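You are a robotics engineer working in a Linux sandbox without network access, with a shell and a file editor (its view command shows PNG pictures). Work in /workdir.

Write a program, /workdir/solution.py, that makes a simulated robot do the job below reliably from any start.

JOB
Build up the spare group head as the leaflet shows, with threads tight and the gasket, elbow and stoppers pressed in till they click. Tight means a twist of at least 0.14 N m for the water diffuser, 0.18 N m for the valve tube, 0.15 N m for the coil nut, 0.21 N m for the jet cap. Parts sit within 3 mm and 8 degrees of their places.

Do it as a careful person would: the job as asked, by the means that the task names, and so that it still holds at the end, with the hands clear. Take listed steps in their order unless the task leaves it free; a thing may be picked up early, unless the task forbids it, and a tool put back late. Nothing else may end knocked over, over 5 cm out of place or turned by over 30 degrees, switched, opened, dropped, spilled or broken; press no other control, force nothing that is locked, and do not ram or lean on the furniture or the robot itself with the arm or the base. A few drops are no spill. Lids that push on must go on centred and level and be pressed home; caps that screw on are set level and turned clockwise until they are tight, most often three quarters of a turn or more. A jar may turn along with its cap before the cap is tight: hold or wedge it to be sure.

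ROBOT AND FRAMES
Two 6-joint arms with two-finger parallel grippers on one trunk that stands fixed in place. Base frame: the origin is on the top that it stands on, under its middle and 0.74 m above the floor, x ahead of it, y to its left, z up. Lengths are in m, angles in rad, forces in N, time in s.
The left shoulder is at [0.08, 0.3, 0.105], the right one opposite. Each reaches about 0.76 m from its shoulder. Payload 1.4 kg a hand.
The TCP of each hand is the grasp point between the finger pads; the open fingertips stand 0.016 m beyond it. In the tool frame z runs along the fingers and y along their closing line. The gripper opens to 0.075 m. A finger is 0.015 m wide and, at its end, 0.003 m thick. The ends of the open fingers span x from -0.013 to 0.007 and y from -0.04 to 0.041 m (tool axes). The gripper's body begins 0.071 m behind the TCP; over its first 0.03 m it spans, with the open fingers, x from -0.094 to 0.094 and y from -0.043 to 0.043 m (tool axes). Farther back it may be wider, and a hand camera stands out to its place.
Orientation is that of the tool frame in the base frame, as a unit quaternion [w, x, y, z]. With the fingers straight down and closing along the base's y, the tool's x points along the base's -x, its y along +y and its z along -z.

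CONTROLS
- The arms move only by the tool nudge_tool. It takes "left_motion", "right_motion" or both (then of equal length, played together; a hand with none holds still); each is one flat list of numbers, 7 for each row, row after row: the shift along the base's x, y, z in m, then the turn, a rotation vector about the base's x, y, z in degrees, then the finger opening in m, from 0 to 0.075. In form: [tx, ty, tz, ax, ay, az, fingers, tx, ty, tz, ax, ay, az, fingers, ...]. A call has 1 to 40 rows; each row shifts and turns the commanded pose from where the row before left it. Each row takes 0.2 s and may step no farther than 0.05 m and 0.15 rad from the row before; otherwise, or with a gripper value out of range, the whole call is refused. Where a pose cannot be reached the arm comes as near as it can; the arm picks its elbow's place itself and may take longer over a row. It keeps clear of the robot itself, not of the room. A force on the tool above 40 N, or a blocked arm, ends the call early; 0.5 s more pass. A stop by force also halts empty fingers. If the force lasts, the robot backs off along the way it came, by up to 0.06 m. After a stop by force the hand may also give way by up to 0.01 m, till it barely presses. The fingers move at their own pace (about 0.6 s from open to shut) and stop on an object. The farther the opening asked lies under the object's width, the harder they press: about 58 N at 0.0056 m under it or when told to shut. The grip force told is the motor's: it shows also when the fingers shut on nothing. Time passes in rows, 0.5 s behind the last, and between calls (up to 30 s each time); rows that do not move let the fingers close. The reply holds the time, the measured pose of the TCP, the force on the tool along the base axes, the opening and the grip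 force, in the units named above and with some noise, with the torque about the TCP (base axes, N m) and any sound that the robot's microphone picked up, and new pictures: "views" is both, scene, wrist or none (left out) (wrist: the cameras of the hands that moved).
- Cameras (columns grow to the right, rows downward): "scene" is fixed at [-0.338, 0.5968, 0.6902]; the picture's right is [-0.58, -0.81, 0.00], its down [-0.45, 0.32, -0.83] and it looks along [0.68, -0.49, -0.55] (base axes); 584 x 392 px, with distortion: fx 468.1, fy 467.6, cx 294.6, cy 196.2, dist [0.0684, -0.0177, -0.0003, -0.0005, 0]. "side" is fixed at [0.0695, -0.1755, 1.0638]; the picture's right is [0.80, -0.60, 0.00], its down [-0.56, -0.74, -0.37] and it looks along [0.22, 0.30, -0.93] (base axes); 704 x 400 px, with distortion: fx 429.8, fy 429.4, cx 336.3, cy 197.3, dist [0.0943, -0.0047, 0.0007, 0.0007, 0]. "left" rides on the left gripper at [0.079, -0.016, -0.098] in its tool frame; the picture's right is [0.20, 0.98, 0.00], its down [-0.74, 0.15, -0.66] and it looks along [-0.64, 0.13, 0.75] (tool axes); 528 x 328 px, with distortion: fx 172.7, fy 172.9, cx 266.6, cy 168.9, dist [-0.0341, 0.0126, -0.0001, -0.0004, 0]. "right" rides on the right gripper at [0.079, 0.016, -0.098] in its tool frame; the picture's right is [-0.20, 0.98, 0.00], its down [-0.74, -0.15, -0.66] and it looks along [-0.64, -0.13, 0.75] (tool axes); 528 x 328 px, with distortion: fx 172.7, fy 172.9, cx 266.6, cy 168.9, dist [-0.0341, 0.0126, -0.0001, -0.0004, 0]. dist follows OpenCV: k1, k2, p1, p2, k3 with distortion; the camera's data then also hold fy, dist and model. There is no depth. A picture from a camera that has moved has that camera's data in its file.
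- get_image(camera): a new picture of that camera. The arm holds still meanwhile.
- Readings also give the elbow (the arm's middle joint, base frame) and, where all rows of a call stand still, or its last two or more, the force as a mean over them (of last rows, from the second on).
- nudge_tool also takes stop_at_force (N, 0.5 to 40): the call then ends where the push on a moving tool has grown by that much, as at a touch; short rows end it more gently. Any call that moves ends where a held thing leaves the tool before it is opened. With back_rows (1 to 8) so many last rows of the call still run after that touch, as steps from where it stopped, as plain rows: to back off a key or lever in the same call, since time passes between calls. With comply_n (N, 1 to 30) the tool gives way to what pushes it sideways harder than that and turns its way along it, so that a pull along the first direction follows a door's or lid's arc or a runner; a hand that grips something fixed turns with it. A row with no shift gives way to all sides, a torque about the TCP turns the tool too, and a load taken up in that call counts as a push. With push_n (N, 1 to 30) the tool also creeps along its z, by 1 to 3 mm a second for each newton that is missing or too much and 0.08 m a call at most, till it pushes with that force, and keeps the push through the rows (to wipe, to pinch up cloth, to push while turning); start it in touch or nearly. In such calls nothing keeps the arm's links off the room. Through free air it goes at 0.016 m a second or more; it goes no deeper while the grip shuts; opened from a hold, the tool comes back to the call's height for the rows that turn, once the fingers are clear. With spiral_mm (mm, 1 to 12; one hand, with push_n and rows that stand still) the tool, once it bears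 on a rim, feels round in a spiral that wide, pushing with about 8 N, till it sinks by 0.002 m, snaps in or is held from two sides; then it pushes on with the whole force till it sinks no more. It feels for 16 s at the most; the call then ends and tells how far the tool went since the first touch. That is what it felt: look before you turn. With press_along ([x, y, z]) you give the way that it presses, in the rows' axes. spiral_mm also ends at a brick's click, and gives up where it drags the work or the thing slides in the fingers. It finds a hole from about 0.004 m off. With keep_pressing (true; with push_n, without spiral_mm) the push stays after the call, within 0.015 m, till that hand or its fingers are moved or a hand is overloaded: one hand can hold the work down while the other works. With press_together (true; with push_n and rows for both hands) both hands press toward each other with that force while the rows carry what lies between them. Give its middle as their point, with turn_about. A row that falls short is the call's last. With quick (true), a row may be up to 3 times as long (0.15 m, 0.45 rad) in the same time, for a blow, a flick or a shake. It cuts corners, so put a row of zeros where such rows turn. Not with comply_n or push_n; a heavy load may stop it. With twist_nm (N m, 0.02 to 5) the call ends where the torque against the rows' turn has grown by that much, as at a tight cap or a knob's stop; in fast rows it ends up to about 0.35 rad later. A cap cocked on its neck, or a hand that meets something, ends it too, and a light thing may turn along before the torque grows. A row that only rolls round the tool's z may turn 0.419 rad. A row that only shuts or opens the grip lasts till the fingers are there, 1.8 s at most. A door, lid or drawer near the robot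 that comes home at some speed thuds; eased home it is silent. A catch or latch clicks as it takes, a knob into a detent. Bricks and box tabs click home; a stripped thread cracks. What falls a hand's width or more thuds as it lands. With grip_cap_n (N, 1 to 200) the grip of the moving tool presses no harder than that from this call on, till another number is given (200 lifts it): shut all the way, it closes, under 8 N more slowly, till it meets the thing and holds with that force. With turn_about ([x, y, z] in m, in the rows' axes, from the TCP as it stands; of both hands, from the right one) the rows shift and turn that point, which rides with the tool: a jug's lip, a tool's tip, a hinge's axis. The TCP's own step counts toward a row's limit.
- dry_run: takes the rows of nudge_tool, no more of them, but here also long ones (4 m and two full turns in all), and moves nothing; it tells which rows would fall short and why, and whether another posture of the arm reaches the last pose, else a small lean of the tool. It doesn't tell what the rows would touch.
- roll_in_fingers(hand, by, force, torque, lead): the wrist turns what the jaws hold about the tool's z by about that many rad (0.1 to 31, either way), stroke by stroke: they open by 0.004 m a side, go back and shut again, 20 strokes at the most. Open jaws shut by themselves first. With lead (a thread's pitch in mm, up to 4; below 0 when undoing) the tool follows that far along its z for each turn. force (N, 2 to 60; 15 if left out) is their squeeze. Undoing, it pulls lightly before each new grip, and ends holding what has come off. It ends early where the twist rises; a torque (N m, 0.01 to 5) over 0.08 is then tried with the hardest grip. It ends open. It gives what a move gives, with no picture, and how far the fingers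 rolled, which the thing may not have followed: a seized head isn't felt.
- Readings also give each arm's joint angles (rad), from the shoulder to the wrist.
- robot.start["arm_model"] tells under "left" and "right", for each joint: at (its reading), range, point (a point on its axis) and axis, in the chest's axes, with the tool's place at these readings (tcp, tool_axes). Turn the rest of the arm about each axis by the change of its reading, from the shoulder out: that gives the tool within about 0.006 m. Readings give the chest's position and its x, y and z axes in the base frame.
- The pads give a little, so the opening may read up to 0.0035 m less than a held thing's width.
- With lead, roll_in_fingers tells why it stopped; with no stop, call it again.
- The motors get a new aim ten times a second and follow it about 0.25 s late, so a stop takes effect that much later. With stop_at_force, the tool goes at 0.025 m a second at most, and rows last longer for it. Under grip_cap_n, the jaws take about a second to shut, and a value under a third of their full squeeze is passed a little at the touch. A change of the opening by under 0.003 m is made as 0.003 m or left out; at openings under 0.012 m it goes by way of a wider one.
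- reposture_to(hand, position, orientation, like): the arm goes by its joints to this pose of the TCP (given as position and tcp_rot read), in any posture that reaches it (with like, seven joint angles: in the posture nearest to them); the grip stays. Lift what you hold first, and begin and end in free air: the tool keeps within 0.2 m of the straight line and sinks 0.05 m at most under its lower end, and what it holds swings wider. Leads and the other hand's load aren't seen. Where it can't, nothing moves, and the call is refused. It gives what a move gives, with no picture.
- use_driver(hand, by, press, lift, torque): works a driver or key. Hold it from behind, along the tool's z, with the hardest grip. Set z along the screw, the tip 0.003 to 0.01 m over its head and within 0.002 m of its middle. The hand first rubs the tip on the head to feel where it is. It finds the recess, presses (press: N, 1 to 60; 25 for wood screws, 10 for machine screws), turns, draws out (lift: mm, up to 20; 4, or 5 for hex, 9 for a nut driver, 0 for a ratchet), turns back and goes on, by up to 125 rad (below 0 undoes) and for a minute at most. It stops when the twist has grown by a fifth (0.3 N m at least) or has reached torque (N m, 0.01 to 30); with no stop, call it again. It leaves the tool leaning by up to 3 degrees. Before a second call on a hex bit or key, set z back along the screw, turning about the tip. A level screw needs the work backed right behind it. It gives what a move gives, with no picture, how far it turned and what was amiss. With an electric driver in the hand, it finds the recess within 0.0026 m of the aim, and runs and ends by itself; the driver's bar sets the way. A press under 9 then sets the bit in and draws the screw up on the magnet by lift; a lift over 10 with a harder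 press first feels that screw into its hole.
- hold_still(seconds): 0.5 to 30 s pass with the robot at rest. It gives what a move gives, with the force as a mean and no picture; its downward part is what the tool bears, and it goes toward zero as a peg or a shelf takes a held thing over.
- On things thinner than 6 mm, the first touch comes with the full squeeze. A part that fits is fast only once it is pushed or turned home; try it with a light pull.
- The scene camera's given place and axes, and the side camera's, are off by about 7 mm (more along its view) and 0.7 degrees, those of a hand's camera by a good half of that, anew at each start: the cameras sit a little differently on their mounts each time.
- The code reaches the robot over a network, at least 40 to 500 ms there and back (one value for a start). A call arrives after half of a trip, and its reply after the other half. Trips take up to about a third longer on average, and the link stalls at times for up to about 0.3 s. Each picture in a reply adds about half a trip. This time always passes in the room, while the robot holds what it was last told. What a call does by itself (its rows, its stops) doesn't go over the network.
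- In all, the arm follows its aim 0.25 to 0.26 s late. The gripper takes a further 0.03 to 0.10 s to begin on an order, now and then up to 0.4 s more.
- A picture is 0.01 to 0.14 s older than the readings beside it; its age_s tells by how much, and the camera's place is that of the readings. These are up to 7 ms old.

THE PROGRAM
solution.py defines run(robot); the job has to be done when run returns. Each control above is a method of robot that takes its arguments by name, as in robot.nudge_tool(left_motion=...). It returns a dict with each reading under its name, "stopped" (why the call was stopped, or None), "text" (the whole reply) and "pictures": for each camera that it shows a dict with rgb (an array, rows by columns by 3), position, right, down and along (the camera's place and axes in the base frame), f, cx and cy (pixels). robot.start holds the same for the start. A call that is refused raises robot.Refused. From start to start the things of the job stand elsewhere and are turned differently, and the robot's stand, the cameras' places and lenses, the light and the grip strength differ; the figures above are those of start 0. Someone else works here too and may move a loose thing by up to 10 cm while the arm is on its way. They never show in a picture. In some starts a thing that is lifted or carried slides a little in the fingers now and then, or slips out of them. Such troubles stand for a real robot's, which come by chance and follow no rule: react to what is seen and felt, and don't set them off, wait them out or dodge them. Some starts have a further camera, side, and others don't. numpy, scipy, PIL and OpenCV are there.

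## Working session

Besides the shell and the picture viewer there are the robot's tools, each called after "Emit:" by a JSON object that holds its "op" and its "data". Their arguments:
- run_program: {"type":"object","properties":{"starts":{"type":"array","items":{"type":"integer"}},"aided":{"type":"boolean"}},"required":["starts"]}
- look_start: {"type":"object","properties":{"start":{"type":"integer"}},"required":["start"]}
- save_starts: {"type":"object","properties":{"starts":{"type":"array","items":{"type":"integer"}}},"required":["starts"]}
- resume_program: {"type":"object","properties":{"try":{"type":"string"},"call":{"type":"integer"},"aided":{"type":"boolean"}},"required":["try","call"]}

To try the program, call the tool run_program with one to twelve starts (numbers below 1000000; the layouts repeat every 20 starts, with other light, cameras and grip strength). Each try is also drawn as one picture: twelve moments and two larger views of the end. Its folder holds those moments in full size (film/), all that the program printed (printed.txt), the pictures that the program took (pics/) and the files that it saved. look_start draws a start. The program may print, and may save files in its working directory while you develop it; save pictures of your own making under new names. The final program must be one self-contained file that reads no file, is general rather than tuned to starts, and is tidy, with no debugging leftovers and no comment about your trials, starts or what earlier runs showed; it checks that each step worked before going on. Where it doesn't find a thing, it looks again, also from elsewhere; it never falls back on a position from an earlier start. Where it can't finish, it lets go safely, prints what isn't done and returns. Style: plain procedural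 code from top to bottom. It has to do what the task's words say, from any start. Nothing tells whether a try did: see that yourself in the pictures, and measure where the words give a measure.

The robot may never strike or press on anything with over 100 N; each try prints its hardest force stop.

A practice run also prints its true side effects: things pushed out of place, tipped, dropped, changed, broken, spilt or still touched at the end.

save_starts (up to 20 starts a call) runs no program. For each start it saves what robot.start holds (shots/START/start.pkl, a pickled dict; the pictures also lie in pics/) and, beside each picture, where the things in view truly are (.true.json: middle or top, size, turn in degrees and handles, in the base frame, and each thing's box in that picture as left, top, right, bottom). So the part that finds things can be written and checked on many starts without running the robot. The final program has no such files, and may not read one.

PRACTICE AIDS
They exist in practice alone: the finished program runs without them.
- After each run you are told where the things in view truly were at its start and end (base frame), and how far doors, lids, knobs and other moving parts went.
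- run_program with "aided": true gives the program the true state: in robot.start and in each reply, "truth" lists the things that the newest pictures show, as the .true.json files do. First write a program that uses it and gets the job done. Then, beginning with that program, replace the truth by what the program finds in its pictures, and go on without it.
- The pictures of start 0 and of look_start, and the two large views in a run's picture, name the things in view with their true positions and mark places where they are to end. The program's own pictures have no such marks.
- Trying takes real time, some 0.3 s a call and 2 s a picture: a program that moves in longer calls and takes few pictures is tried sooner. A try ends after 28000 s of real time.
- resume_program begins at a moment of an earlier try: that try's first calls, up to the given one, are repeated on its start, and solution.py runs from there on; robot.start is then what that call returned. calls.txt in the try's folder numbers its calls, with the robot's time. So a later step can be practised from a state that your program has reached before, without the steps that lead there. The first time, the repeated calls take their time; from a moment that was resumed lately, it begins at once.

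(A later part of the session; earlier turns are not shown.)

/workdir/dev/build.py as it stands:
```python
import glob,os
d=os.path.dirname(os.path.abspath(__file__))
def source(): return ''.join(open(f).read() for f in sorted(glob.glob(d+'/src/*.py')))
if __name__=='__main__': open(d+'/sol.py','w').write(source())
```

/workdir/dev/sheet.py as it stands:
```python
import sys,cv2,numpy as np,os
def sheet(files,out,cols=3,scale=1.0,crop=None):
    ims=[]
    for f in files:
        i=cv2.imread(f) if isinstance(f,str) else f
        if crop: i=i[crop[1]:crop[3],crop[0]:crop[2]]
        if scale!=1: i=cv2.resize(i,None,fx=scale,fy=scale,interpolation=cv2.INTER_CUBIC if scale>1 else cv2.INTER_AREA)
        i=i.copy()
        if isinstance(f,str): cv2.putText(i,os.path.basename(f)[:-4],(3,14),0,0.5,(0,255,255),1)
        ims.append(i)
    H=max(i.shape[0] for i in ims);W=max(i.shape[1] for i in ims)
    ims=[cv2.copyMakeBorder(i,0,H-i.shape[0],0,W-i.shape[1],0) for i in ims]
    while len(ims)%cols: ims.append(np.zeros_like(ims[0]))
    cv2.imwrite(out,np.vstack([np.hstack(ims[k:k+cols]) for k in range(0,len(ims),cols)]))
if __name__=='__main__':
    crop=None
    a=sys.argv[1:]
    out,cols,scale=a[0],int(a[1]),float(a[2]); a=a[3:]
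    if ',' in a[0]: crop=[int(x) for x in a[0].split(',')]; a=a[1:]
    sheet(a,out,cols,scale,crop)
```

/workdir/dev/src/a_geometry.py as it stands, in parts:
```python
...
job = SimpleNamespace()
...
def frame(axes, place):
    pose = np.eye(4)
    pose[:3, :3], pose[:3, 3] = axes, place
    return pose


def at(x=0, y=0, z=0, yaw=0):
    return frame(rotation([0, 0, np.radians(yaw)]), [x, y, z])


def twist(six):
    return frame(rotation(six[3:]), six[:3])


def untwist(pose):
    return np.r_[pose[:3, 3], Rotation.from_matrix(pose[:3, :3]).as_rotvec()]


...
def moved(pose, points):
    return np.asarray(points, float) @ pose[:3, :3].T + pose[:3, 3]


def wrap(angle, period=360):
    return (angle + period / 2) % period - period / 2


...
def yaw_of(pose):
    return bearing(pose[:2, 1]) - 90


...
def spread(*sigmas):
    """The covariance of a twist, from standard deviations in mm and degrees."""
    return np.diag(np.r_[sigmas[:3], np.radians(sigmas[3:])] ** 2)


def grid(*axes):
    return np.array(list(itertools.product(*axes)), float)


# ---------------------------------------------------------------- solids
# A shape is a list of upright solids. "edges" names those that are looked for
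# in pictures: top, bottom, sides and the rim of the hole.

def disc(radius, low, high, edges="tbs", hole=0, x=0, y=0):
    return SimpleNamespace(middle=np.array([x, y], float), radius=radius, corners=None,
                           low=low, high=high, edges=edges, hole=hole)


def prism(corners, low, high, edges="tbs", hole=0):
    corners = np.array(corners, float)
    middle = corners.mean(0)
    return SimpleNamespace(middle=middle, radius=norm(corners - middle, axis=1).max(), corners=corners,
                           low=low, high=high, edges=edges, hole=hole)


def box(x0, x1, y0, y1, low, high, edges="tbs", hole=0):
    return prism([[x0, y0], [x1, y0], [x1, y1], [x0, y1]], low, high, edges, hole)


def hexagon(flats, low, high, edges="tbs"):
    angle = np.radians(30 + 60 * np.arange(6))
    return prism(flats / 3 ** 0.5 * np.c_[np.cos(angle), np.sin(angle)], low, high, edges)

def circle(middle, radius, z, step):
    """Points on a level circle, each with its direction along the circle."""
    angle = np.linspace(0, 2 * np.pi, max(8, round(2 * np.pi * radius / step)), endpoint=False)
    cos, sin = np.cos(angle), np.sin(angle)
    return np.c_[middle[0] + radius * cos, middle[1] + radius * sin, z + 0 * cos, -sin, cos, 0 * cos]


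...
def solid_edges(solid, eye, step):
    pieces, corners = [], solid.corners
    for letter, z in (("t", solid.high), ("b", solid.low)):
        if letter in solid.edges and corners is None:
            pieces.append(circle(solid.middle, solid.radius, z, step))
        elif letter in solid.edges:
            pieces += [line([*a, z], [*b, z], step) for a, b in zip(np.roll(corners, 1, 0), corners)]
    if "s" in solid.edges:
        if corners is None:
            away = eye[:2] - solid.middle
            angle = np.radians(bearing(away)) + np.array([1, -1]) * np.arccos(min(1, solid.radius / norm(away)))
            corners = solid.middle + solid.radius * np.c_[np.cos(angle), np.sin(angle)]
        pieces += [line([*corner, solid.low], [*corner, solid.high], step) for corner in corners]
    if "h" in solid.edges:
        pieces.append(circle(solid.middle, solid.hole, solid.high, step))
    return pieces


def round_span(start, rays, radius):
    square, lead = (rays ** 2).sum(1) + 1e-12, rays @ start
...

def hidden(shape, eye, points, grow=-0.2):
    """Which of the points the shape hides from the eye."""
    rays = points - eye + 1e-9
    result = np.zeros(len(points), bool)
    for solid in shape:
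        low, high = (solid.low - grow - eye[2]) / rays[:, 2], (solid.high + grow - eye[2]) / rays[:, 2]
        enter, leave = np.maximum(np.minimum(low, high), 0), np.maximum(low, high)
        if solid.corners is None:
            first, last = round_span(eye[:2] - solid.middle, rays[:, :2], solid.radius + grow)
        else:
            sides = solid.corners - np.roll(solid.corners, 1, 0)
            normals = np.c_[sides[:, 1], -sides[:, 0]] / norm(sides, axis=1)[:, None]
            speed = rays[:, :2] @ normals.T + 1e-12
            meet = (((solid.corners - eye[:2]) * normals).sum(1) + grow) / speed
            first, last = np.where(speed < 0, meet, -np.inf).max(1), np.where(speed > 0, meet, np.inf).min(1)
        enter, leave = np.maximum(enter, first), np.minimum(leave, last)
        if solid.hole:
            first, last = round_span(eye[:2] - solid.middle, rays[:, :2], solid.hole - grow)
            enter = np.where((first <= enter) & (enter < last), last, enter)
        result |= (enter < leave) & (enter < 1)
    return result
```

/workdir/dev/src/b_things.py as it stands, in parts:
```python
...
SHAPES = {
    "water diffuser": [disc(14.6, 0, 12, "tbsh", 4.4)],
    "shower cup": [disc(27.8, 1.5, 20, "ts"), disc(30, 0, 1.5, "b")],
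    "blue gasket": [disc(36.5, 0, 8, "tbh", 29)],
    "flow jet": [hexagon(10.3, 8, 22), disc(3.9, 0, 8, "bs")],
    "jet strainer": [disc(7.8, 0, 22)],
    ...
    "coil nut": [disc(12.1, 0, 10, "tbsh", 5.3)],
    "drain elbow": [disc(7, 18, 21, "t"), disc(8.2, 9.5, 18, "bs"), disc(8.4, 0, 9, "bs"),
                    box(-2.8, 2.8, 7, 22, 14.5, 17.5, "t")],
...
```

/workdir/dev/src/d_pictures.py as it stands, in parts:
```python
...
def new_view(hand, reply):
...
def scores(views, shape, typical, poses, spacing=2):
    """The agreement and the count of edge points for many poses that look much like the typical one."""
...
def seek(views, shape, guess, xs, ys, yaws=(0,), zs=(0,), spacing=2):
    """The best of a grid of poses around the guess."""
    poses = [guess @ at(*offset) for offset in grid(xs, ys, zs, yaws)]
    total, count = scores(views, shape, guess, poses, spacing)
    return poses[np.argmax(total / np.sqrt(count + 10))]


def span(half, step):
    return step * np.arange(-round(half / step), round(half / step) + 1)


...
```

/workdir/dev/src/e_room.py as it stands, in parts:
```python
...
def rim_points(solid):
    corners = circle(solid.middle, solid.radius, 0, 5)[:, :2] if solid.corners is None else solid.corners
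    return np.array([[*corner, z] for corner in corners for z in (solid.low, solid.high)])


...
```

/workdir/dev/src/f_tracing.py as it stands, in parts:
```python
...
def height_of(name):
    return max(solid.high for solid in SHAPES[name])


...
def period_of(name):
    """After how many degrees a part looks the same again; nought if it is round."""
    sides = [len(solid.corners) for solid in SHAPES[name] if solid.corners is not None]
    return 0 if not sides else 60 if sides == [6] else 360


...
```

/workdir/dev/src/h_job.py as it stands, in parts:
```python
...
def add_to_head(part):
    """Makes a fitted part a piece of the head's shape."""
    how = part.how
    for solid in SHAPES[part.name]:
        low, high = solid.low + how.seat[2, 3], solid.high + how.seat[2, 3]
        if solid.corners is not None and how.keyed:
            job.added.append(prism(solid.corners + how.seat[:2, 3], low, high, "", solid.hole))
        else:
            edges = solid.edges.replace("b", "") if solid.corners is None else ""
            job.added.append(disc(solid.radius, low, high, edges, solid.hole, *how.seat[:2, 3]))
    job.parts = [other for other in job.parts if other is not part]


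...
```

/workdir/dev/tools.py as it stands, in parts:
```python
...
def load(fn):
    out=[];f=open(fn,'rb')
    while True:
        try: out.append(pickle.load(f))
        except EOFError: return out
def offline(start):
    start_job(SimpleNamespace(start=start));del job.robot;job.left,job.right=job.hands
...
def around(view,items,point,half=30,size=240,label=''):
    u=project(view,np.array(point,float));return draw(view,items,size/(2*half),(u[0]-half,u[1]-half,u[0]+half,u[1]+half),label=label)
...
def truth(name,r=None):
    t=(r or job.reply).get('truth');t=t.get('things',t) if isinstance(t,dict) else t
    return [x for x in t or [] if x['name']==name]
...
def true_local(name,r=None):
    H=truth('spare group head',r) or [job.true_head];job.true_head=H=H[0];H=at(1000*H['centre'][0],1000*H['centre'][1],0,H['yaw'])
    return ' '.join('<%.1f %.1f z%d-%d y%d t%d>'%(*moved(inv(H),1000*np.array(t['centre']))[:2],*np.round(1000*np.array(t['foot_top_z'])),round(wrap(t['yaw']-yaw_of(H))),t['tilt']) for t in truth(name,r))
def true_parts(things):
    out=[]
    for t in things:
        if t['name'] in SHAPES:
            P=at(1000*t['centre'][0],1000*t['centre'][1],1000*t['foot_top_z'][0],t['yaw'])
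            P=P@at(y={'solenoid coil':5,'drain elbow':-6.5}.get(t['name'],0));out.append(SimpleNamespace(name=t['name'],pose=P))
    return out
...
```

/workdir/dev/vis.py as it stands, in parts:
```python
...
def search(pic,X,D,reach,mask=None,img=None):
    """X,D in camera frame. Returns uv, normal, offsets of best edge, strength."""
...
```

```bash
cd /workdir; for k in 1 2 5; do echo == $k; sed -n '/^STEP drain elbow/,/^DONE drain/p' runs/034_start$k/notes.txt | grep -v "  low [0-9]\|push" | cut -c1-160; sed -n '/^STEP solenoid/,/^DONE sol/p' runs/034_start$k/notes.txt | grep "pick m\|low m\|held\|over\|DONE" | cut -c1-160; done
```

```text
== 1
STEP drain elbow 603 clock 1247.8 11:43:03
 plan 603 right cost 1.2 lean 5 direct
   obs right tray m0.78 n149 [-1.   0.1 -0.4 -0.2  0.5 -0.1] chi 3
  pick m0.24 n80 err [-11.5   2.5  -1.1] yaw 2 tilt 0.1/0
  gripped 610 15.8 59.9 [-0.2 -0.1 -1. ]
  low m0.32 n57 err [-11.6   3.3  -1.1] yaw 5 tilt 0.3/0
  held [0. 0.]:0.34 m0.34 n57 err [-10.7   2.1  -0.4] yaw 4 tilt 0.9/1
  held [-0.5 -0. ]:0.38 m0.36 n57 err [-7.5 -2.3  2. ] yaw 5 tilt 0.3/1
   obs head m0.46 n719 [-0.3  0.7  0.3  0.2  0.5  0.2] chi 3
  held [0. 0.]:0.29 m0.29 n57 err [-7.8 -3.5  2.4] yaw 5 tilt 0.6/1
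   obs head m0.44 n741 [ 0.1  0.3  0.3  0.4  0.2 -0.1] chi 2
  over 618 <9.3 5.9 z122-144 y-4 t0>
  #629 nudge_tool: heard: snap
  open 631 <8.9 6.8 z110-131 y-4 t0>
DONE drain elbow <8.9 6.8 z110-131 y-4 t0>
  pick m0.61 n188 err [-2.1  9.1 -1.3] yaw 1 tilt 0.1/0
  low m0.61 n161 err [-2.1  9.  -1.6] yaw 2 tilt 0.9/0
  held [-0.5 -0. ]:0.65 m0.65 n161 err [-1.2  9.6 -1.3] yaw 2 tilt 0.8/1
  held [0. 0.]:0.61 m0.61 n161 err [-2.5  7.2  1.9] yaw 2 tilt 0.4/1
  held [0. 0.]:0.62 m0.62 n161 err [-3.   7.2  1.8] yaw 2 tilt 0.3/1
  over 461 <6.3 -5.8 z121-158 y-1 t1>
DONE solenoid coil <7.2 -5.3 z61-97 y-1 t0>
== 2
STEP drain elbow 590 clock 977.0 11:36:25
 plan 590 right cost 4.3 lean 5 [150.02 -24.99   0.03]
   obs right tray m0.74 n147 [-0.5 -0.8  0.4  0.1  0.6  0.1] chi 3
  pick m0.27 n85 err [-4.9 -2.5 -0.4] yaw 1 tilt 0.1/0
  #599 nudge_tool: the right forearm leant on something, up to 5 N
  #600 nudge_tool: the right forearm leant on something, up to 5 N
  gripped 601 16.1 55.6 [2.3 1.  0.6]
  low m0.27 n69 err [-6.3 -3.5 -0.5] yaw 4 tilt 0.2/0
  held [-0.5 -0. ]:0.31 m0.30 n69 err [-5.3 -2.4  1.1] yaw 4 tilt 3.0/3
  held [-0.5 -0. ]:0.38 m0.36 n69 err [ 2.6 -6.6  2.5] yaw 4 tilt 0.9/0
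  open 610 <-96.3 127.4 z0-21 y-69 t0>
 plan 611 left cost 2.8 lean 10 direct
   obs head m0.44 n483 [-0.9 -1.4 -0.5 -0.3  0.4 -0.2] chi 2
  pick m0.23 n76 err [-3.5 -7.6 -0.8] yaw 2 tilt 0.1/0
  gripped 620 15.6 56.1 [ 0.2  0.3 -0.8]
  low m0.12 n52 err [ 1.7 -9.5 -0.6] yaw 1 tilt 0.2/0
  held [ 1. -0.]:0.19 m0.14 n52 err [ 1.3 -8.9 -0.1] yaw 1 tilt 0.6/0
  held [1.5 0. ]:0.15 m0.08 n52 err [13.4 -3.  -3.1] yaw 0 tilt 0.3/1
   obs head m0.53 n725 [ 0.3 -1.1 -0.5 -0.1  0.   0. ] chi 1
  held [1.5 0. ]:0.16 m0.05 n52 err [13.7 -3.  -2.6] yaw 1 tilt 0.4/0
   obs head m0.54 n737 [ 0.1 -0.8  0.  -0.4  0.2 -0. ] chi 1
  over 628 <10.0 8.9 z125-146 y-1 t1>
  #642 nudge_tool: heard: snap
  open 644 <8.6 6.5 z110-131 y-1 t0>
DONE drain elbow <8.6 6.5 z110-131 y-1 t0>
  pick m0.61 n170 err [ 9.  -0.   0.1] yaw -0 tilt 0.2/0
  low m0.61 n142 err [ 8.9 -0.1 -0. ] yaw -0 tilt 0.5/0
  held [0. 0.]:0.54 m0.54 n142 err [ 9.1  0.1 -0.2] yaw -0 tilt 0.6/0
  held [0. 0.]:0.61 m0.61 n142 err [-0.8  0.8 -0.1] yaw -1 tilt 0.3/1
  held [0. 0.]:0.61 m0.61 n142 err [-1.4  0.4  0.5] yaw -1 tilt 0.2/1
  over 460 <7.8 -2.1 z122-159 y0 t1>
DONE solenoid coil <7.3 -4.2 z61-97 y0 t0>
== 5
STEP drain elbow 664 clock 1355.6 11:45:24
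 plan 664 right cost 3.2 lean 5 direct
   obs right tray m0.78 n168 [-0.2  1.5 -0.8 -0.4  0.7 -0.3] chi 12
  pick m0.35 n78 err [-10.   -3.2  -2. ] yaw 4 tilt 0.2/0
  gripped 670 15.7 54.9 [-0.7 -0.4 -1.2]
  low m0.32 n40 err [-9.5 -2.8 -1.9] yaw 7 tilt 0.2/2
  held [-0.5 -0. ]:0.29 m0.29 n40 err [-8.8 -1.9 -1.9] yaw 8 tilt 0.7/2
  held [-0.5 -0. ]:0.21 m0.20 n40 err [ 0.  -6.2  0.2] yaw 8 tilt 0.2/2
   obs head m0.45 n685 [ 0.2  0.3  0.5  0.4 -0.   0. ] chi 2
  held [0.5 0. ]:0.18 m0.17 n40 err [ 0.3 -7.6  0.4] yaw 8 tilt 0.4/2
   obs head m0.45 n679 [ 0.4 -0.3  0.7  0.4 -0.1 -0.2] chi 4
  over 676 <6.5 5.6 z123-145 y-8 t1>
  #688 nudge_tool: heard: snap
  open 690 <8.7 6.1 z110-131 y-8 t0>
DONE drain elbow <8.7 6.1 z110-131 y-8 t0>
  pick m0.58 n186 err [ 2.3  1.5 -0.7] yaw -0 tilt 0.1/0
  low m0.61 n146 err [ 1.8  0.9 -0.8] yaw -0 tilt 0.3/0
  held [0. 0.]:0.61 m0.61 n146 err [ 2.1  0.8 -0.7] yaw -1 tilt 0.9/1
  held [ 0. -0.]:0.40 m0.40 n146 err [-2.4  3.9  1.6] yaw 0 tilt 0.1/1
  held [ 0. -0.]:0.40 m0.40 n146 err [-2.3  4.1  1.4] yaw -0 tilt 0.3/1
  over 529 <7.0 -4.8 z122-158 y0 t1>
DONE solenoid coil <8.0 -5.1 z61-97 y0 t0>
```

```bash
cd /workdir; python -c "
import cv2,numpy as np,glob
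ims=[cv2.imread(glob.glob('runs/034_start%d/dbg_*elbow.png'%k)[0]) for k in (1,2,5)]
w=max(i.shape[1] for i in ims)
cv2.imwrite('/tmp/z.png',np.vstack([cv2.copyMakeBorder(i,0,0,0,w-i.shape[1],0) for i in ims]))"
```

```text
(no output)
```

View /tmp/z.png

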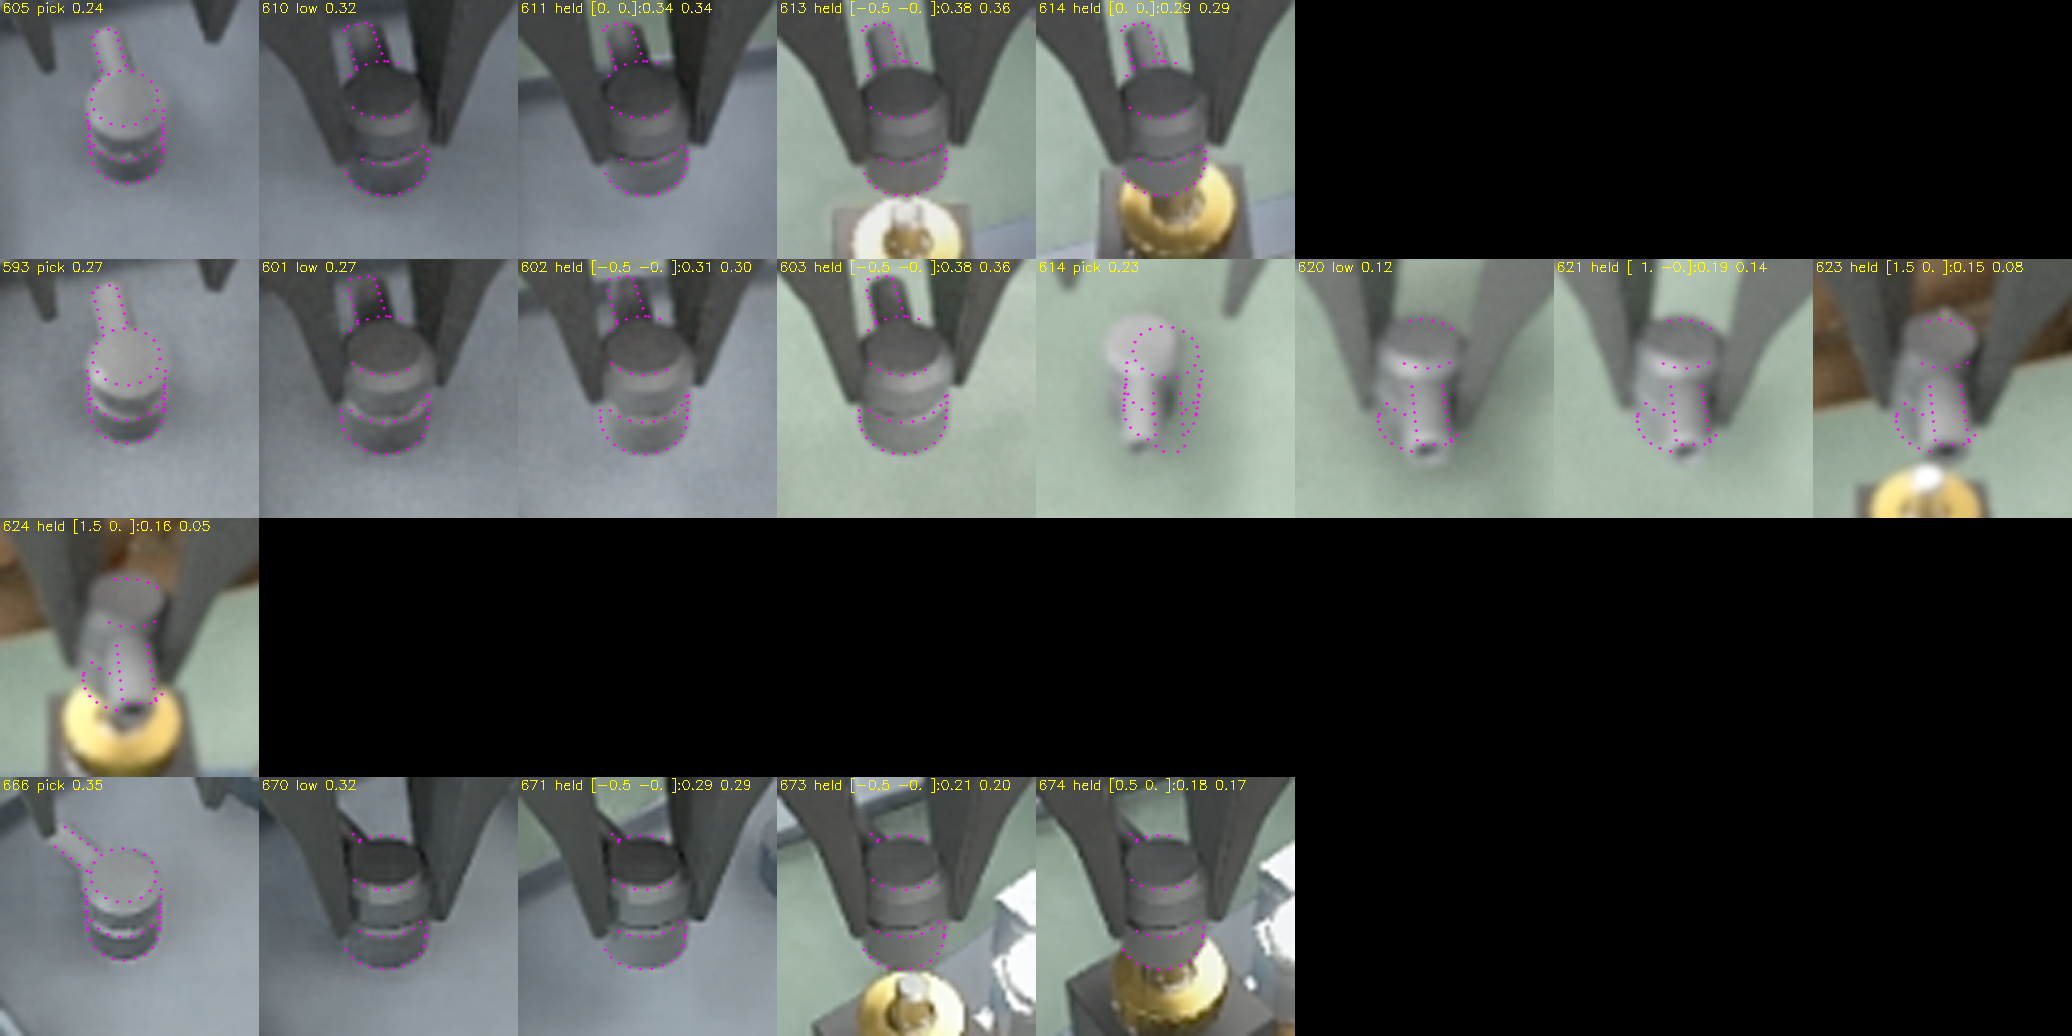

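```bash
cd /workdir; python -c "
import cv2,numpy as np,glob
ims=[cv2.imread(glob.glob('runs/034_start%d/dbg_*%s.png'%(k,n))[0])[:260,:260*7] for k,n in ((1,'plunger'),(5,'plunger'),(2,'strainer'),(5,'flow_jet'))]
w=max(i.shape[1] for i in ims)
cv2.imwrite('/tmp/z.png',np.vstack([cv2.copyMakeBorder(i,0,0,0,w-i.shape[1],0) for i in ims]))"
```

```text
(no output)
```

View /tmp/z.png

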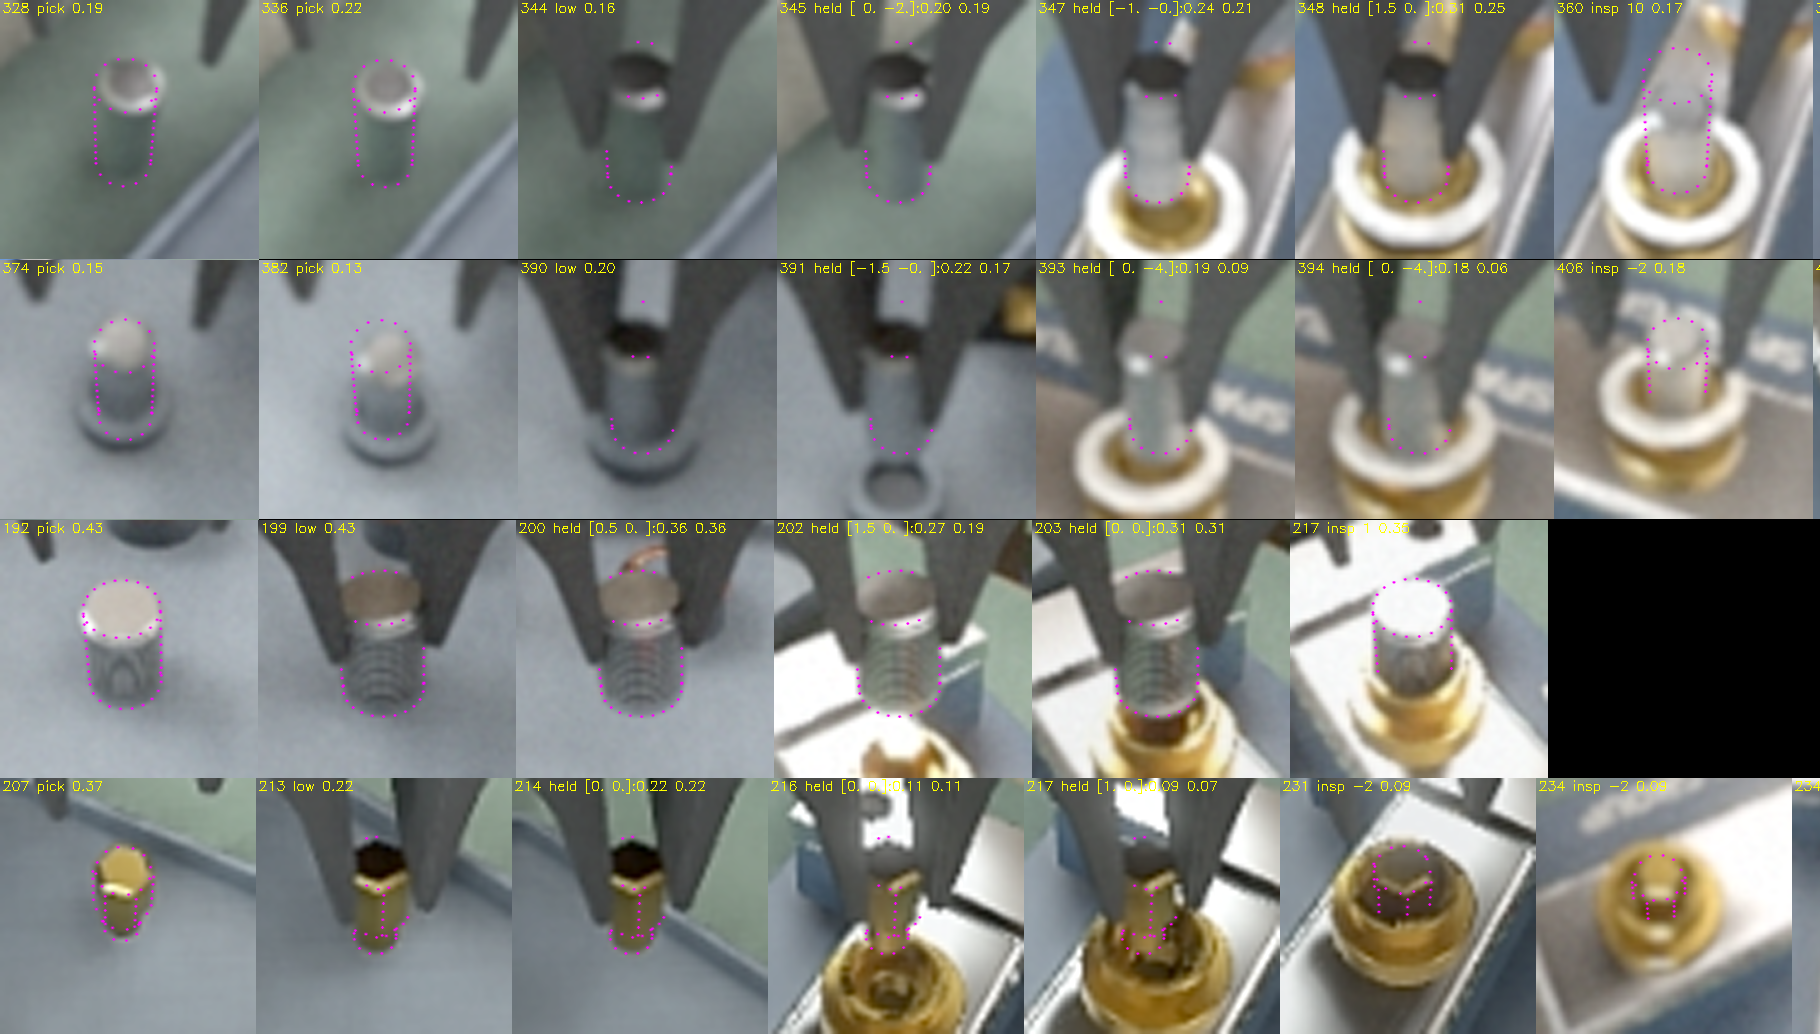

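```bash
cd /workdir/dev; cp -r src src_old3; python - <<'E'
import re
p='src/a_geometry.py';s=open(p).read()
s=s.replace('''# A shape is a list of upright solids. "edges" names those that are looked for
# in pictures: top, bottom, sides and the rim of the hole.
''','''# A shape is a list of solids, each upright in its own frame. "edges" names those that are looked for in pictures:
# top, bottom, sides and the rim of the hole.
''')
s=s.replace('''    return SimpleNamespace(middle=np.array([x, y], float), radius=radius, corners=None,
                           low=low, high=high, edges=edges, hole=hole)
''','''    return SimpleNamespace(middle=np.array([x, y], float), radius=radius, corners=None,
                           low=low, high=high, edges=edges, hole=hole, frame=None)


def spout(radius, start, end, z):
    """A round pipe along y."""
    solid = disc(radius, start, end, "ts")
    solid.frame = at(z=z) @ twist([0, 0, 0, -np.pi / 2, 0, 0])
    return solid


def into_solid(solid, points):
    return points if solid.frame is None else moved(inv(solid.frame), points)


def out_of_solid(solid, points):
    return points if solid.frame is None else moved(solid.frame, points)
''')
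s=s.replace('''                           low=low, high=high, edges=edges, hole=hole)


def box''','''                           low=low, high=high, edges=edges, hole=hole, frame=None)


def box''')
s=s.replace('''    pieces, corners = [], solid.corners
''','''    pieces, corners, eye = [], solid.corners, into_solid(solid, eye)
''')
s=s.replace('''        pieces.append(circle(solid.middle, solid.hole, solid.high, step))
    return pieces
''','''        pieces.append(circle(solid.middle, solid.hole, solid.high, step))
    if solid.frame is not None:
        pieces = [np.c_[moved(solid.frame, piece[:, :3]), piece[:, 3:] @ solid.frame[:3, :3].T] for piece in pieces]
    return pieces
''')
s=s.replace('''def hidden(shape, eye, points, grow=-0.2):
    """Which of the points the shape hides from the eye."""
    rays = points - eye + 1e-9
    result = np.zeros(len(points), bool)
    for solid in shape:
''','''def hidden(shape, viewpoint, points, grow=-0.2):
    """Which of the points the shape hides from the viewpoint."""
    result = np.zeros(len(points), bool)
    for solid in shape:
        eye = into_solid(solid, viewpoint)
        rays = into_solid(solid, points) - eye + 1e-9
''')
open(p,'w').write(s)
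p='src/e_room.py';s=open(p).read()
s=s.replace('''    return np.array([[*corner, z] for corner in corners for z in (solid.low, solid.high)])''','''    return out_of_solid(solid, np.array([[*corner, z] for corner in corners for z in (solid.low, solid.high)]))''')
open(p,'w').write(s)
p='src/f_tracing.py';s=open(p).read()
s=s.replace('''    return max(solid.high for solid in SHAPES[name])''','''    return max(solid.high for solid in SHAPES[name] if solid.frame is None)''')
s=s.replace('''    sides = [len(solid.corners) for solid in SHAPES[name] if solid.corners is not None]
    return 0 if not sides else 60 if sides == [6] else 360''','''    return next(360 if how.keyed else how.turn for how in LEAFLET if how.name == name)''')
open(p,'w').write(s)
p='src/h_job.py';s=open(p).read()
s=s.replace('''    for solid in SHAPES[part.name]:
        low, high = solid.low + how.seat[2, 3], solid.high + how.seat[2, 3]
        if solid.corners is not None and how.keyed:
            job.added.append(prism(solid.corners + how.seat[:2, 3], low, high, "", solid.hole))
        else:''','''    for solid in SHAPES[part.name]:
        points = moved(how.seat, rim_points(solid))
        low, high = points.min(0), points.max(0)
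        if how.keyed:
            job.added.append(box(low[0], high[0], low[1], high[1], low[2], high[2], "", solid.hole))
        else:''').replace("disc(solid.radius, low, high, edges","disc(solid.radius, low[2], high[2], edges")
open(p,'w').write(s)
E
cat >> tools.py <<'E'
_LOGS={}
def view_at(run,n,hand=None):
    """The picture of call n with the job's state just after it."""
    d='/workdir/runs/'+run
    if run not in _LOGS: _LOGS.clear();_LOGS[run]=({e[0]:e[3] for e in load(d+'/log.pkl')},dict(load(d+'/snaps.pkl')))
    log,snaps=_LOGS[run];vars(job).update(snaps[n]);job.left,job.right=job.hands;job.reply={**job.reply,**log[n]}
    for s in job.added: s.frame=getattr(s,'frame',None)
    return new_view(getattr(job,hand or list(log[n]['pictures'])[0]),log[n])
E
grep -n "corners is None\|\.high\|\.low" src/[d-h]*.py; ls ../runs | grep -c 033; grep -l "drain elbow" ../runs/0[0-3]*/notes.txt | xargs grep -l "STEP drain" 
```

```text
src/d_pictures.py:116:    top = eye[:2] + (solid.corners - eye[:2]) * eye[2] / (eye[2] - solid.high)
src/e_room.py:15:    corners = circle(solid.middle, solid.radius, 0, 5)[:, :2] if solid.corners is None else solid.corners
src/e_room.py:16:    return out_of_solid(solid, np.array([[*corner, z] for corner in corners for z in (solid.low, solid.high)]))
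src/e_room.py:40:        cv2.polylines(heights, [rim.astype("i4")], True, TRAY[0].high, 2)
src/f_tracing.py:10:    return max(solid.high for solid in SHAPES[name] if solid.frame is None)
src/f_tracing.py:25:                     [HEAD[0].high, FLOOR], 0)
src/f_tracing.py:32:    spots = circle(solid.middle, radius, solid.high - 1, 99)[::2, :3]
src/h_job.py:32:            edges = solid.edges.replace("b", "") if solid.corners is None else ""
9
../runs/033_start20/notes.txt
../runs/034_start1/notes.txt
../runs/034_start2/notes.txt
../runs/034_start5/notes.txt
```

```bash
cd /workdir/dev; cat > t31.py <<'E'
from tools import *
import re
data=[]
for run in ('034_start1','034_start2','034_start5'):
    txt=open('/workdir/runs/%s/notes.txt'%run).read()
    a=int(re.search(r'STEP drain elbow (\d+)',txt)[1]);b=int(re.search(r'STEP red stopper (\d+)',txt)[1])
    view_at(run,a-1 if False else 22,'left') if False else None
    log={e[0]:e[3] for e in load('/workdir/runs/%s/log.pkl'%run)}
    for n in range(a,max(log)):
        if log[n]['pictures'] and truth('drain elbow',log[n]):
            v=view_at(run,n);t=truth('drain elbow',log[n])[0];H=truth('spare group head',log[n])
            P=true_parts([t])[0].pose
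            if t['tilt']>1 or norm(v.camera[:3,3]-P[:3,3])>230: continue
            data.append((run,n,v,P))
pickle.dump(data,open('/tmp/elbow.pkl','wb'));print(len(data))
def model(p): return [disc(p['rt'],p['z2'],p['zt'],'t'),disc(p['r2'],p['z1']+.5,p['z2'],'bs'),disc(p['r1'],0,p['z1'],'bs'),spout(p['rs'],7,p['ls'],p['zs'])]
p=dict(rt=6.8,zt=21,z2=18,r2=8.2,z1=9,r1=8.4,rs=3.3,ls=22,zs=14.5)
good=[]
for run,n,v,P in data:
    sh=model(p);Q=seek([v],sh,P,span(16,1),span(16,1));f=fit([v],sh,Q,spread(2,2,2,.3,.3,.3))
    if f.count>40: good.append([run,n,v,f.pose,P])
sheet([around(g[2],[(model(p),g[3])],g[3][:3,3]+[0,0,10],26,200,'%s %d'%(g[0][-1],g[1])) for g in good],'/tmp/z.png',9)
pickle.dump(good,open('/tmp/elbow.pkl','wb'))
E
python t31.py
```

```text
26
```

View /tmp/z.png

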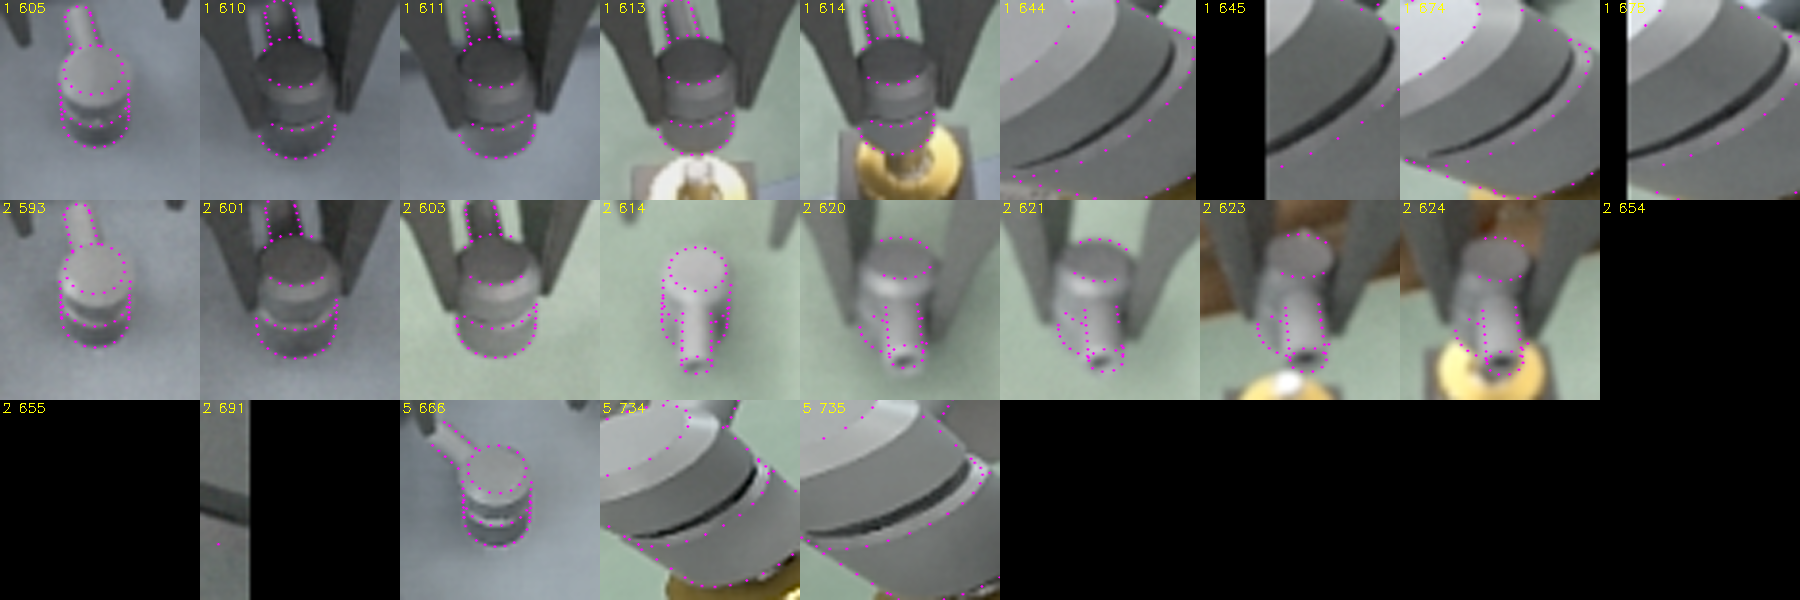

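```bash
cd /workdir/dev; cat > t32.py <<'E'
from tools import *
good=[g for g in pickle.load(open('/tmp/elbow.pkl','rb')) if norm(g[2].camera[:3,3]-g[3][:3,3])>95]
def model(p): return [disc(p['rt'],p['z2'],p['zt'],'t'),disc(p['r2'],p['z1']+p['gap'],p['z2'],'bs'),disc(p['r1'],0,p['z1'],'bs'),spout(p['rs'],7,p['ls'],p['zs'])]
p=dict(rt=6.8,zt=21,z2=18,r2=8.2,z1=9,r1=8.4,rs=3.3,ls=22,zs=14.5,gap=.5)
def merit(p):
    sh=model(p);fs=[fit([g[2]],sh,g[3],spread(1,1,1,.1,.1,.1),(1.5,1.5)) for g in good];return sum(f.total for f in fs)/sum(f.count for f in fs),fs
best,fs=merit(p)
for st in (.6,.3,.15):
    for k in p:
        if k=='zt': continue
        for d in (st,-st):
            while True:
                q={**p,k:p[k]+d};m,f=merit(q)
                if m>best+1e-4: best,p,fs=m,q,f
                else: break
    for g,f in zip(good,fs): g[3]=f.pose
    best,fs=merit(p);print(round(best,3),{k:round(v,2) for k,v in p.items()})
for g in good:
    out=[]
    for y in (-6,0,6):
        f=fit([g[2]],model(p),g[3]@at(yaw=y),spread(1,1,.5,.2,.2,6));out.append(round(wrap(yaw_of(f.pose)-yaw_of(g[4])),1))
    print(g[0],g[1],out,round(f.match,2))
E
python t32.py
```

```text
0.384 {'rt': 6.8, 'zt': 21, 'z2': 17.4, 'r2': 8.2, 'z1': 9, 'r1': 8.4, 'rs': 3.3, 'ls': 22, 'zs': 14.5, 'gap': 0.5}
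0.416 {'rt': 6.5, 'zt': 21, 'z2': 17.1, 'r2': 8.5, 'z1': 9.3, 'r1': 8.4, 'rs': 3.6, 'ls': 22, 'zs': 14.5, 'gap': 0.5}
0.422 {'rt': 6.5, 'zt': 21, 'z2': 17.25, 'r2': 8.5, 'z1': 9.15, 'r1': 8.55, 'rs': 3.6, 'ls': 22, 'zs': 14.5, 'gap': 0.5}
034_start1 605 [np.float64(-2.0), np.float64(-0.6), np.float64(3.9)] 0.21
034_start1 610 [np.float64(0.6), np.float64(1.0), np.float64(6.4)] 0.34
034_start1 611 [np.float64(0.4), np.float64(0.7), np.float64(6.6)] 0.29
034_start1 613 [np.float64(-3.5), np.float64(1.4), np.float64(4.5)] 0.38
034_start1 614 [np.float64(-3.4), np.float64(1.4), np.float64(4.8)] 0.29
034_start1 644 [np.float64(-5.8), np.float64(0.5), np.float64(4.9)] 0.35
034_start1 645 [np.float64(-5.6), np.float64(0.4), np.float64(6.4)] 0.33
034_start1 674 [np.float64(-4.3), np.float64(-0.2), np.float64(4.5)] 0.44
034_start1 675 [np.float64(-2.6), np.float64(0.1), np.float64(6.4)] 0.43
034_start2 593 [np.float64(-3.8), np.float64(1.4), np.float64(1.7)] 0.26
034_start2 601 [np.float64(-0.7), np.float64(-0.5), np.float64(4.5)] 0.3
034_start2 603 [np.float64(-0.6), np.float64(-0.5), np.float64(-0.3)] 0.51
034_start2 614 [np.float64(-4.3), np.float64(-1.5), np.float64(1.5)] 0.28
034_start2 620 [np.float64(-3.3), np.float64(-1.2), np.float64(3.9)] 0.11
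034_start2 621 [np.float64(-3.4), np.float64(2.0), np.float64(5.0)] 0.13
034_start2 623 [np.float64(-6.1), np.float64(-1.2), np.float64(2.2)] 0.22
034_start2 624 [np.float64(-7.8), np.float64(-1.7), np.float64(6.7)] 0.16
034_start5 666 [np.float64(-3.1), np.float64(-2.3), np.float64(3.8)] 0.3
034_start5 734 [np.float64(-5.3), np.float64(-0.8), np.float64(4.2)] 0.42
034_start5 735 [np.float64(-4.0), np.float64(-0.8), np.float64(4.4)] 0.44
```

```bash
cd /workdir/dev; sed -i 's/    "drain elbow": \[disc(7, 18, 21, "t"), disc(8.2, 9.5, 18, "bs"), disc(8.4, 0, 9, "bs"),/    "drain elbow": [disc(6.5, 17.3, 21, "t"), disc(8.5, 9.6, 17.3, "bs"), disc(8.5, 0, 9.1, "bs"), spout(3.6, 7, 22, 14.5)],/; /^                    box(-2.8, 2.8, 7, 22, 14.5, 17.5, "t")\],/d' src/b_things.py; cat > t32.py <<'E'
from tools import *
good=[g for g in pickle.load(open('/tmp/elbow.pkl','rb')) if norm(g[2].camera[:3,3]-g[3][:3,3])>95 and g[1] not in (644,645,674,675,734,735)]
sh=SHAPES['drain elbow']
for g in good:
    v=g[2];P=fit([v],sh,g[3],spread(1,1,1,.1,.1,.1),(1.5,1.5)).pose;yaws=span(12,1.5)
    a=np.array([np.ravel(scores([v],sh,P@at(yaw=y),[P@at(yaw=y)],1)) for y in yaws])
    b=np.array([max(scores([v],sh,P@at(yaw=y),[P@at(*s,0,y) for s in grid(span(1,.5),span(1,.5))],1)[0]) for y in yaws])
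    print(g[0][-1],g[1],'%5.1f'%yaws[a[:,0].argmax()],'%5.1f'%yaws[b.argmax()],np.round(b-b.max()).astype(int))
E
python t32.py
```

```text
1 605  -3.0  -3.0 [-15 -15 -12  -8  -4  -2   0  -1  -2  -3  -2  -3  -4  -6  -9 -13 -15]
1 610   0.0   0.0 [-14 -17 -20 -24 -22 -14  -7  -2   0  -2  -6 -12 -15 -17 -18 -22 -24]
1 611   0.0   0.0 [-16 -18 -20 -25 -21 -13  -7  -2   0  -2  -6 -16 -22 -21 -21 -23 -25]
1 613   0.0   0.0 [-16 -16 -14 -10  -9  -8  -7  -3   0  -2  -6  -8 -10 -12 -13 -13 -13]
1 614   0.0   0.0 [-17 -17 -14 -11  -9  -8  -7  -3   0   0  -4  -6  -9 -12 -13 -13 -13]
2 593   0.0   0.0 [-18 -15 -12  -9  -7  -6  -4  -2   0   0  -3  -5 -10 -15 -18 -19 -19]
2 601   0.0   0.0 [-18 -22 -24 -23 -17 -10  -4   0   0  -4  -9 -17 -20 -23 -24 -23 -23]
2 603   0.0   0.0 [-35 -33 -30 -30 -28 -20 -10  -3   0  -7 -13 -26 -31 -31 -31 -30 -31]
2 614  -1.5  -1.5 [-20 -15 -10  -7  -3  -1   0   0  -1  -4  -8 -13 -20 -22 -20 -18 -17]
2 620  -1.5  -4.5 [-24 -20 -15 -10  -3   0  -2  -1  -2  -4  -6 -13 -20 -27 -23 -19 -17]
2 621  -3.0  -6.0 [-13 -10  -6  -2   0  -1  -1  -2  -3  -5  -8 -12 -17 -13 -10  -8  -6]
2 623  -1.5  -1.5 [-31 -27 -21 -14  -8  -4  -3   0  -3  -3  -9 -13 -19 -24 -28 -27 -25]
2 624  -1.5   0.0 [-28 -21 -16 -10  -6  -3  -1  -1   0  -6 -11 -17 -19 -19 -20 -19 -17]
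5 666  -4.5  -4.5 [ -8  -6  -4  -1   0   0  -2  -5  -6  -5  -4  -5  -6  -7 -10 -11 -13]
```

```bash
cd /workdir/dev; cat > t33.py <<'E'
from tools import *
import re
offline(pickle.load(open('/workdir/shots/0/start.pkl','rb')));out=[]
for k in range(6):
    run='/workdir/runs/034_start%d'%k;S=dict(load(run+'/snaps.pkl'))
    for n,nm,kw,r in load(run+'/log.pkl'):
        for i,h in enumerate(('left','right')):
            if h+'_motion' in kw and n-1 in S:
                m=np.reshape(kw[h+'_motion'],(-1,7));hd=S[n-1]['hands'][i];z=getattr(hd,'last_aim',hd.aim)[:3,2]
                t=np.radians(m[0,3:6])
                if norm(t)>.15: out.append((round(norm(np.cross(t,z)),3),round(norm(t),2),round(1000*norm(m[0,:3]),1),k,n))
print(sorted(out)[-8:]);print(sorted(out,key=lambda o:o[2])[-5:])
S=dict(load('/workdir/runs/034_start3/snaps.pkl'));hd=S[271]['hands'][1]
print(untwist(hd.aim@inv(hd.last_aim)),hd.last_aim[:3,2],hd.sag)
E
python t33.py
```

```text
[(np.float64(0.011), np.float64(0.36), np.float64(0.2), 1, 263), (np.float64(0.011), np.float64(0.36), np.float64(0.2), 2, 85), (np.float64(0.011), np.float64(0.36), np.float64(0.2), 5, 496), (np.float64(0.012), np.float64(0.36), np.float64(0.3), 5, 455), (np.float64(0.016), np.float64(0.36), np.float64(0.1), 2, 420), (np.float64(0.016), np.float64(0.36), np.float64(0.2), 2, 427), (np.float64(0.016), np.float64(0.36), np.float64(0.3), 2, 413), (np.float64(0.018), np.float64(0.36), np.float64(0.1), 2, 406)]
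[(np.float64(0.003), np.float64(0.35), np.float64(1.6), 5, 323), (np.float64(0.002), np.float64(0.35), np.float64(1.6), 5, 460), (np.float64(0.002), np.float64(0.35), np.float64(1.6), 5, 605), (np.float64(0.002), np.float64(0.35), np.float64(1.6), 5, 609), (np.float64(0.005), np.float64(0.35), np.float64(1.7), 5, 453)]
[-2.06 -5.84  6.05 -0.01  0.   -0.01] [ 0.01  0.05 -1.  ] [-5.83 -0.28 15.   -0.01 -0.02 -0.  ]
```

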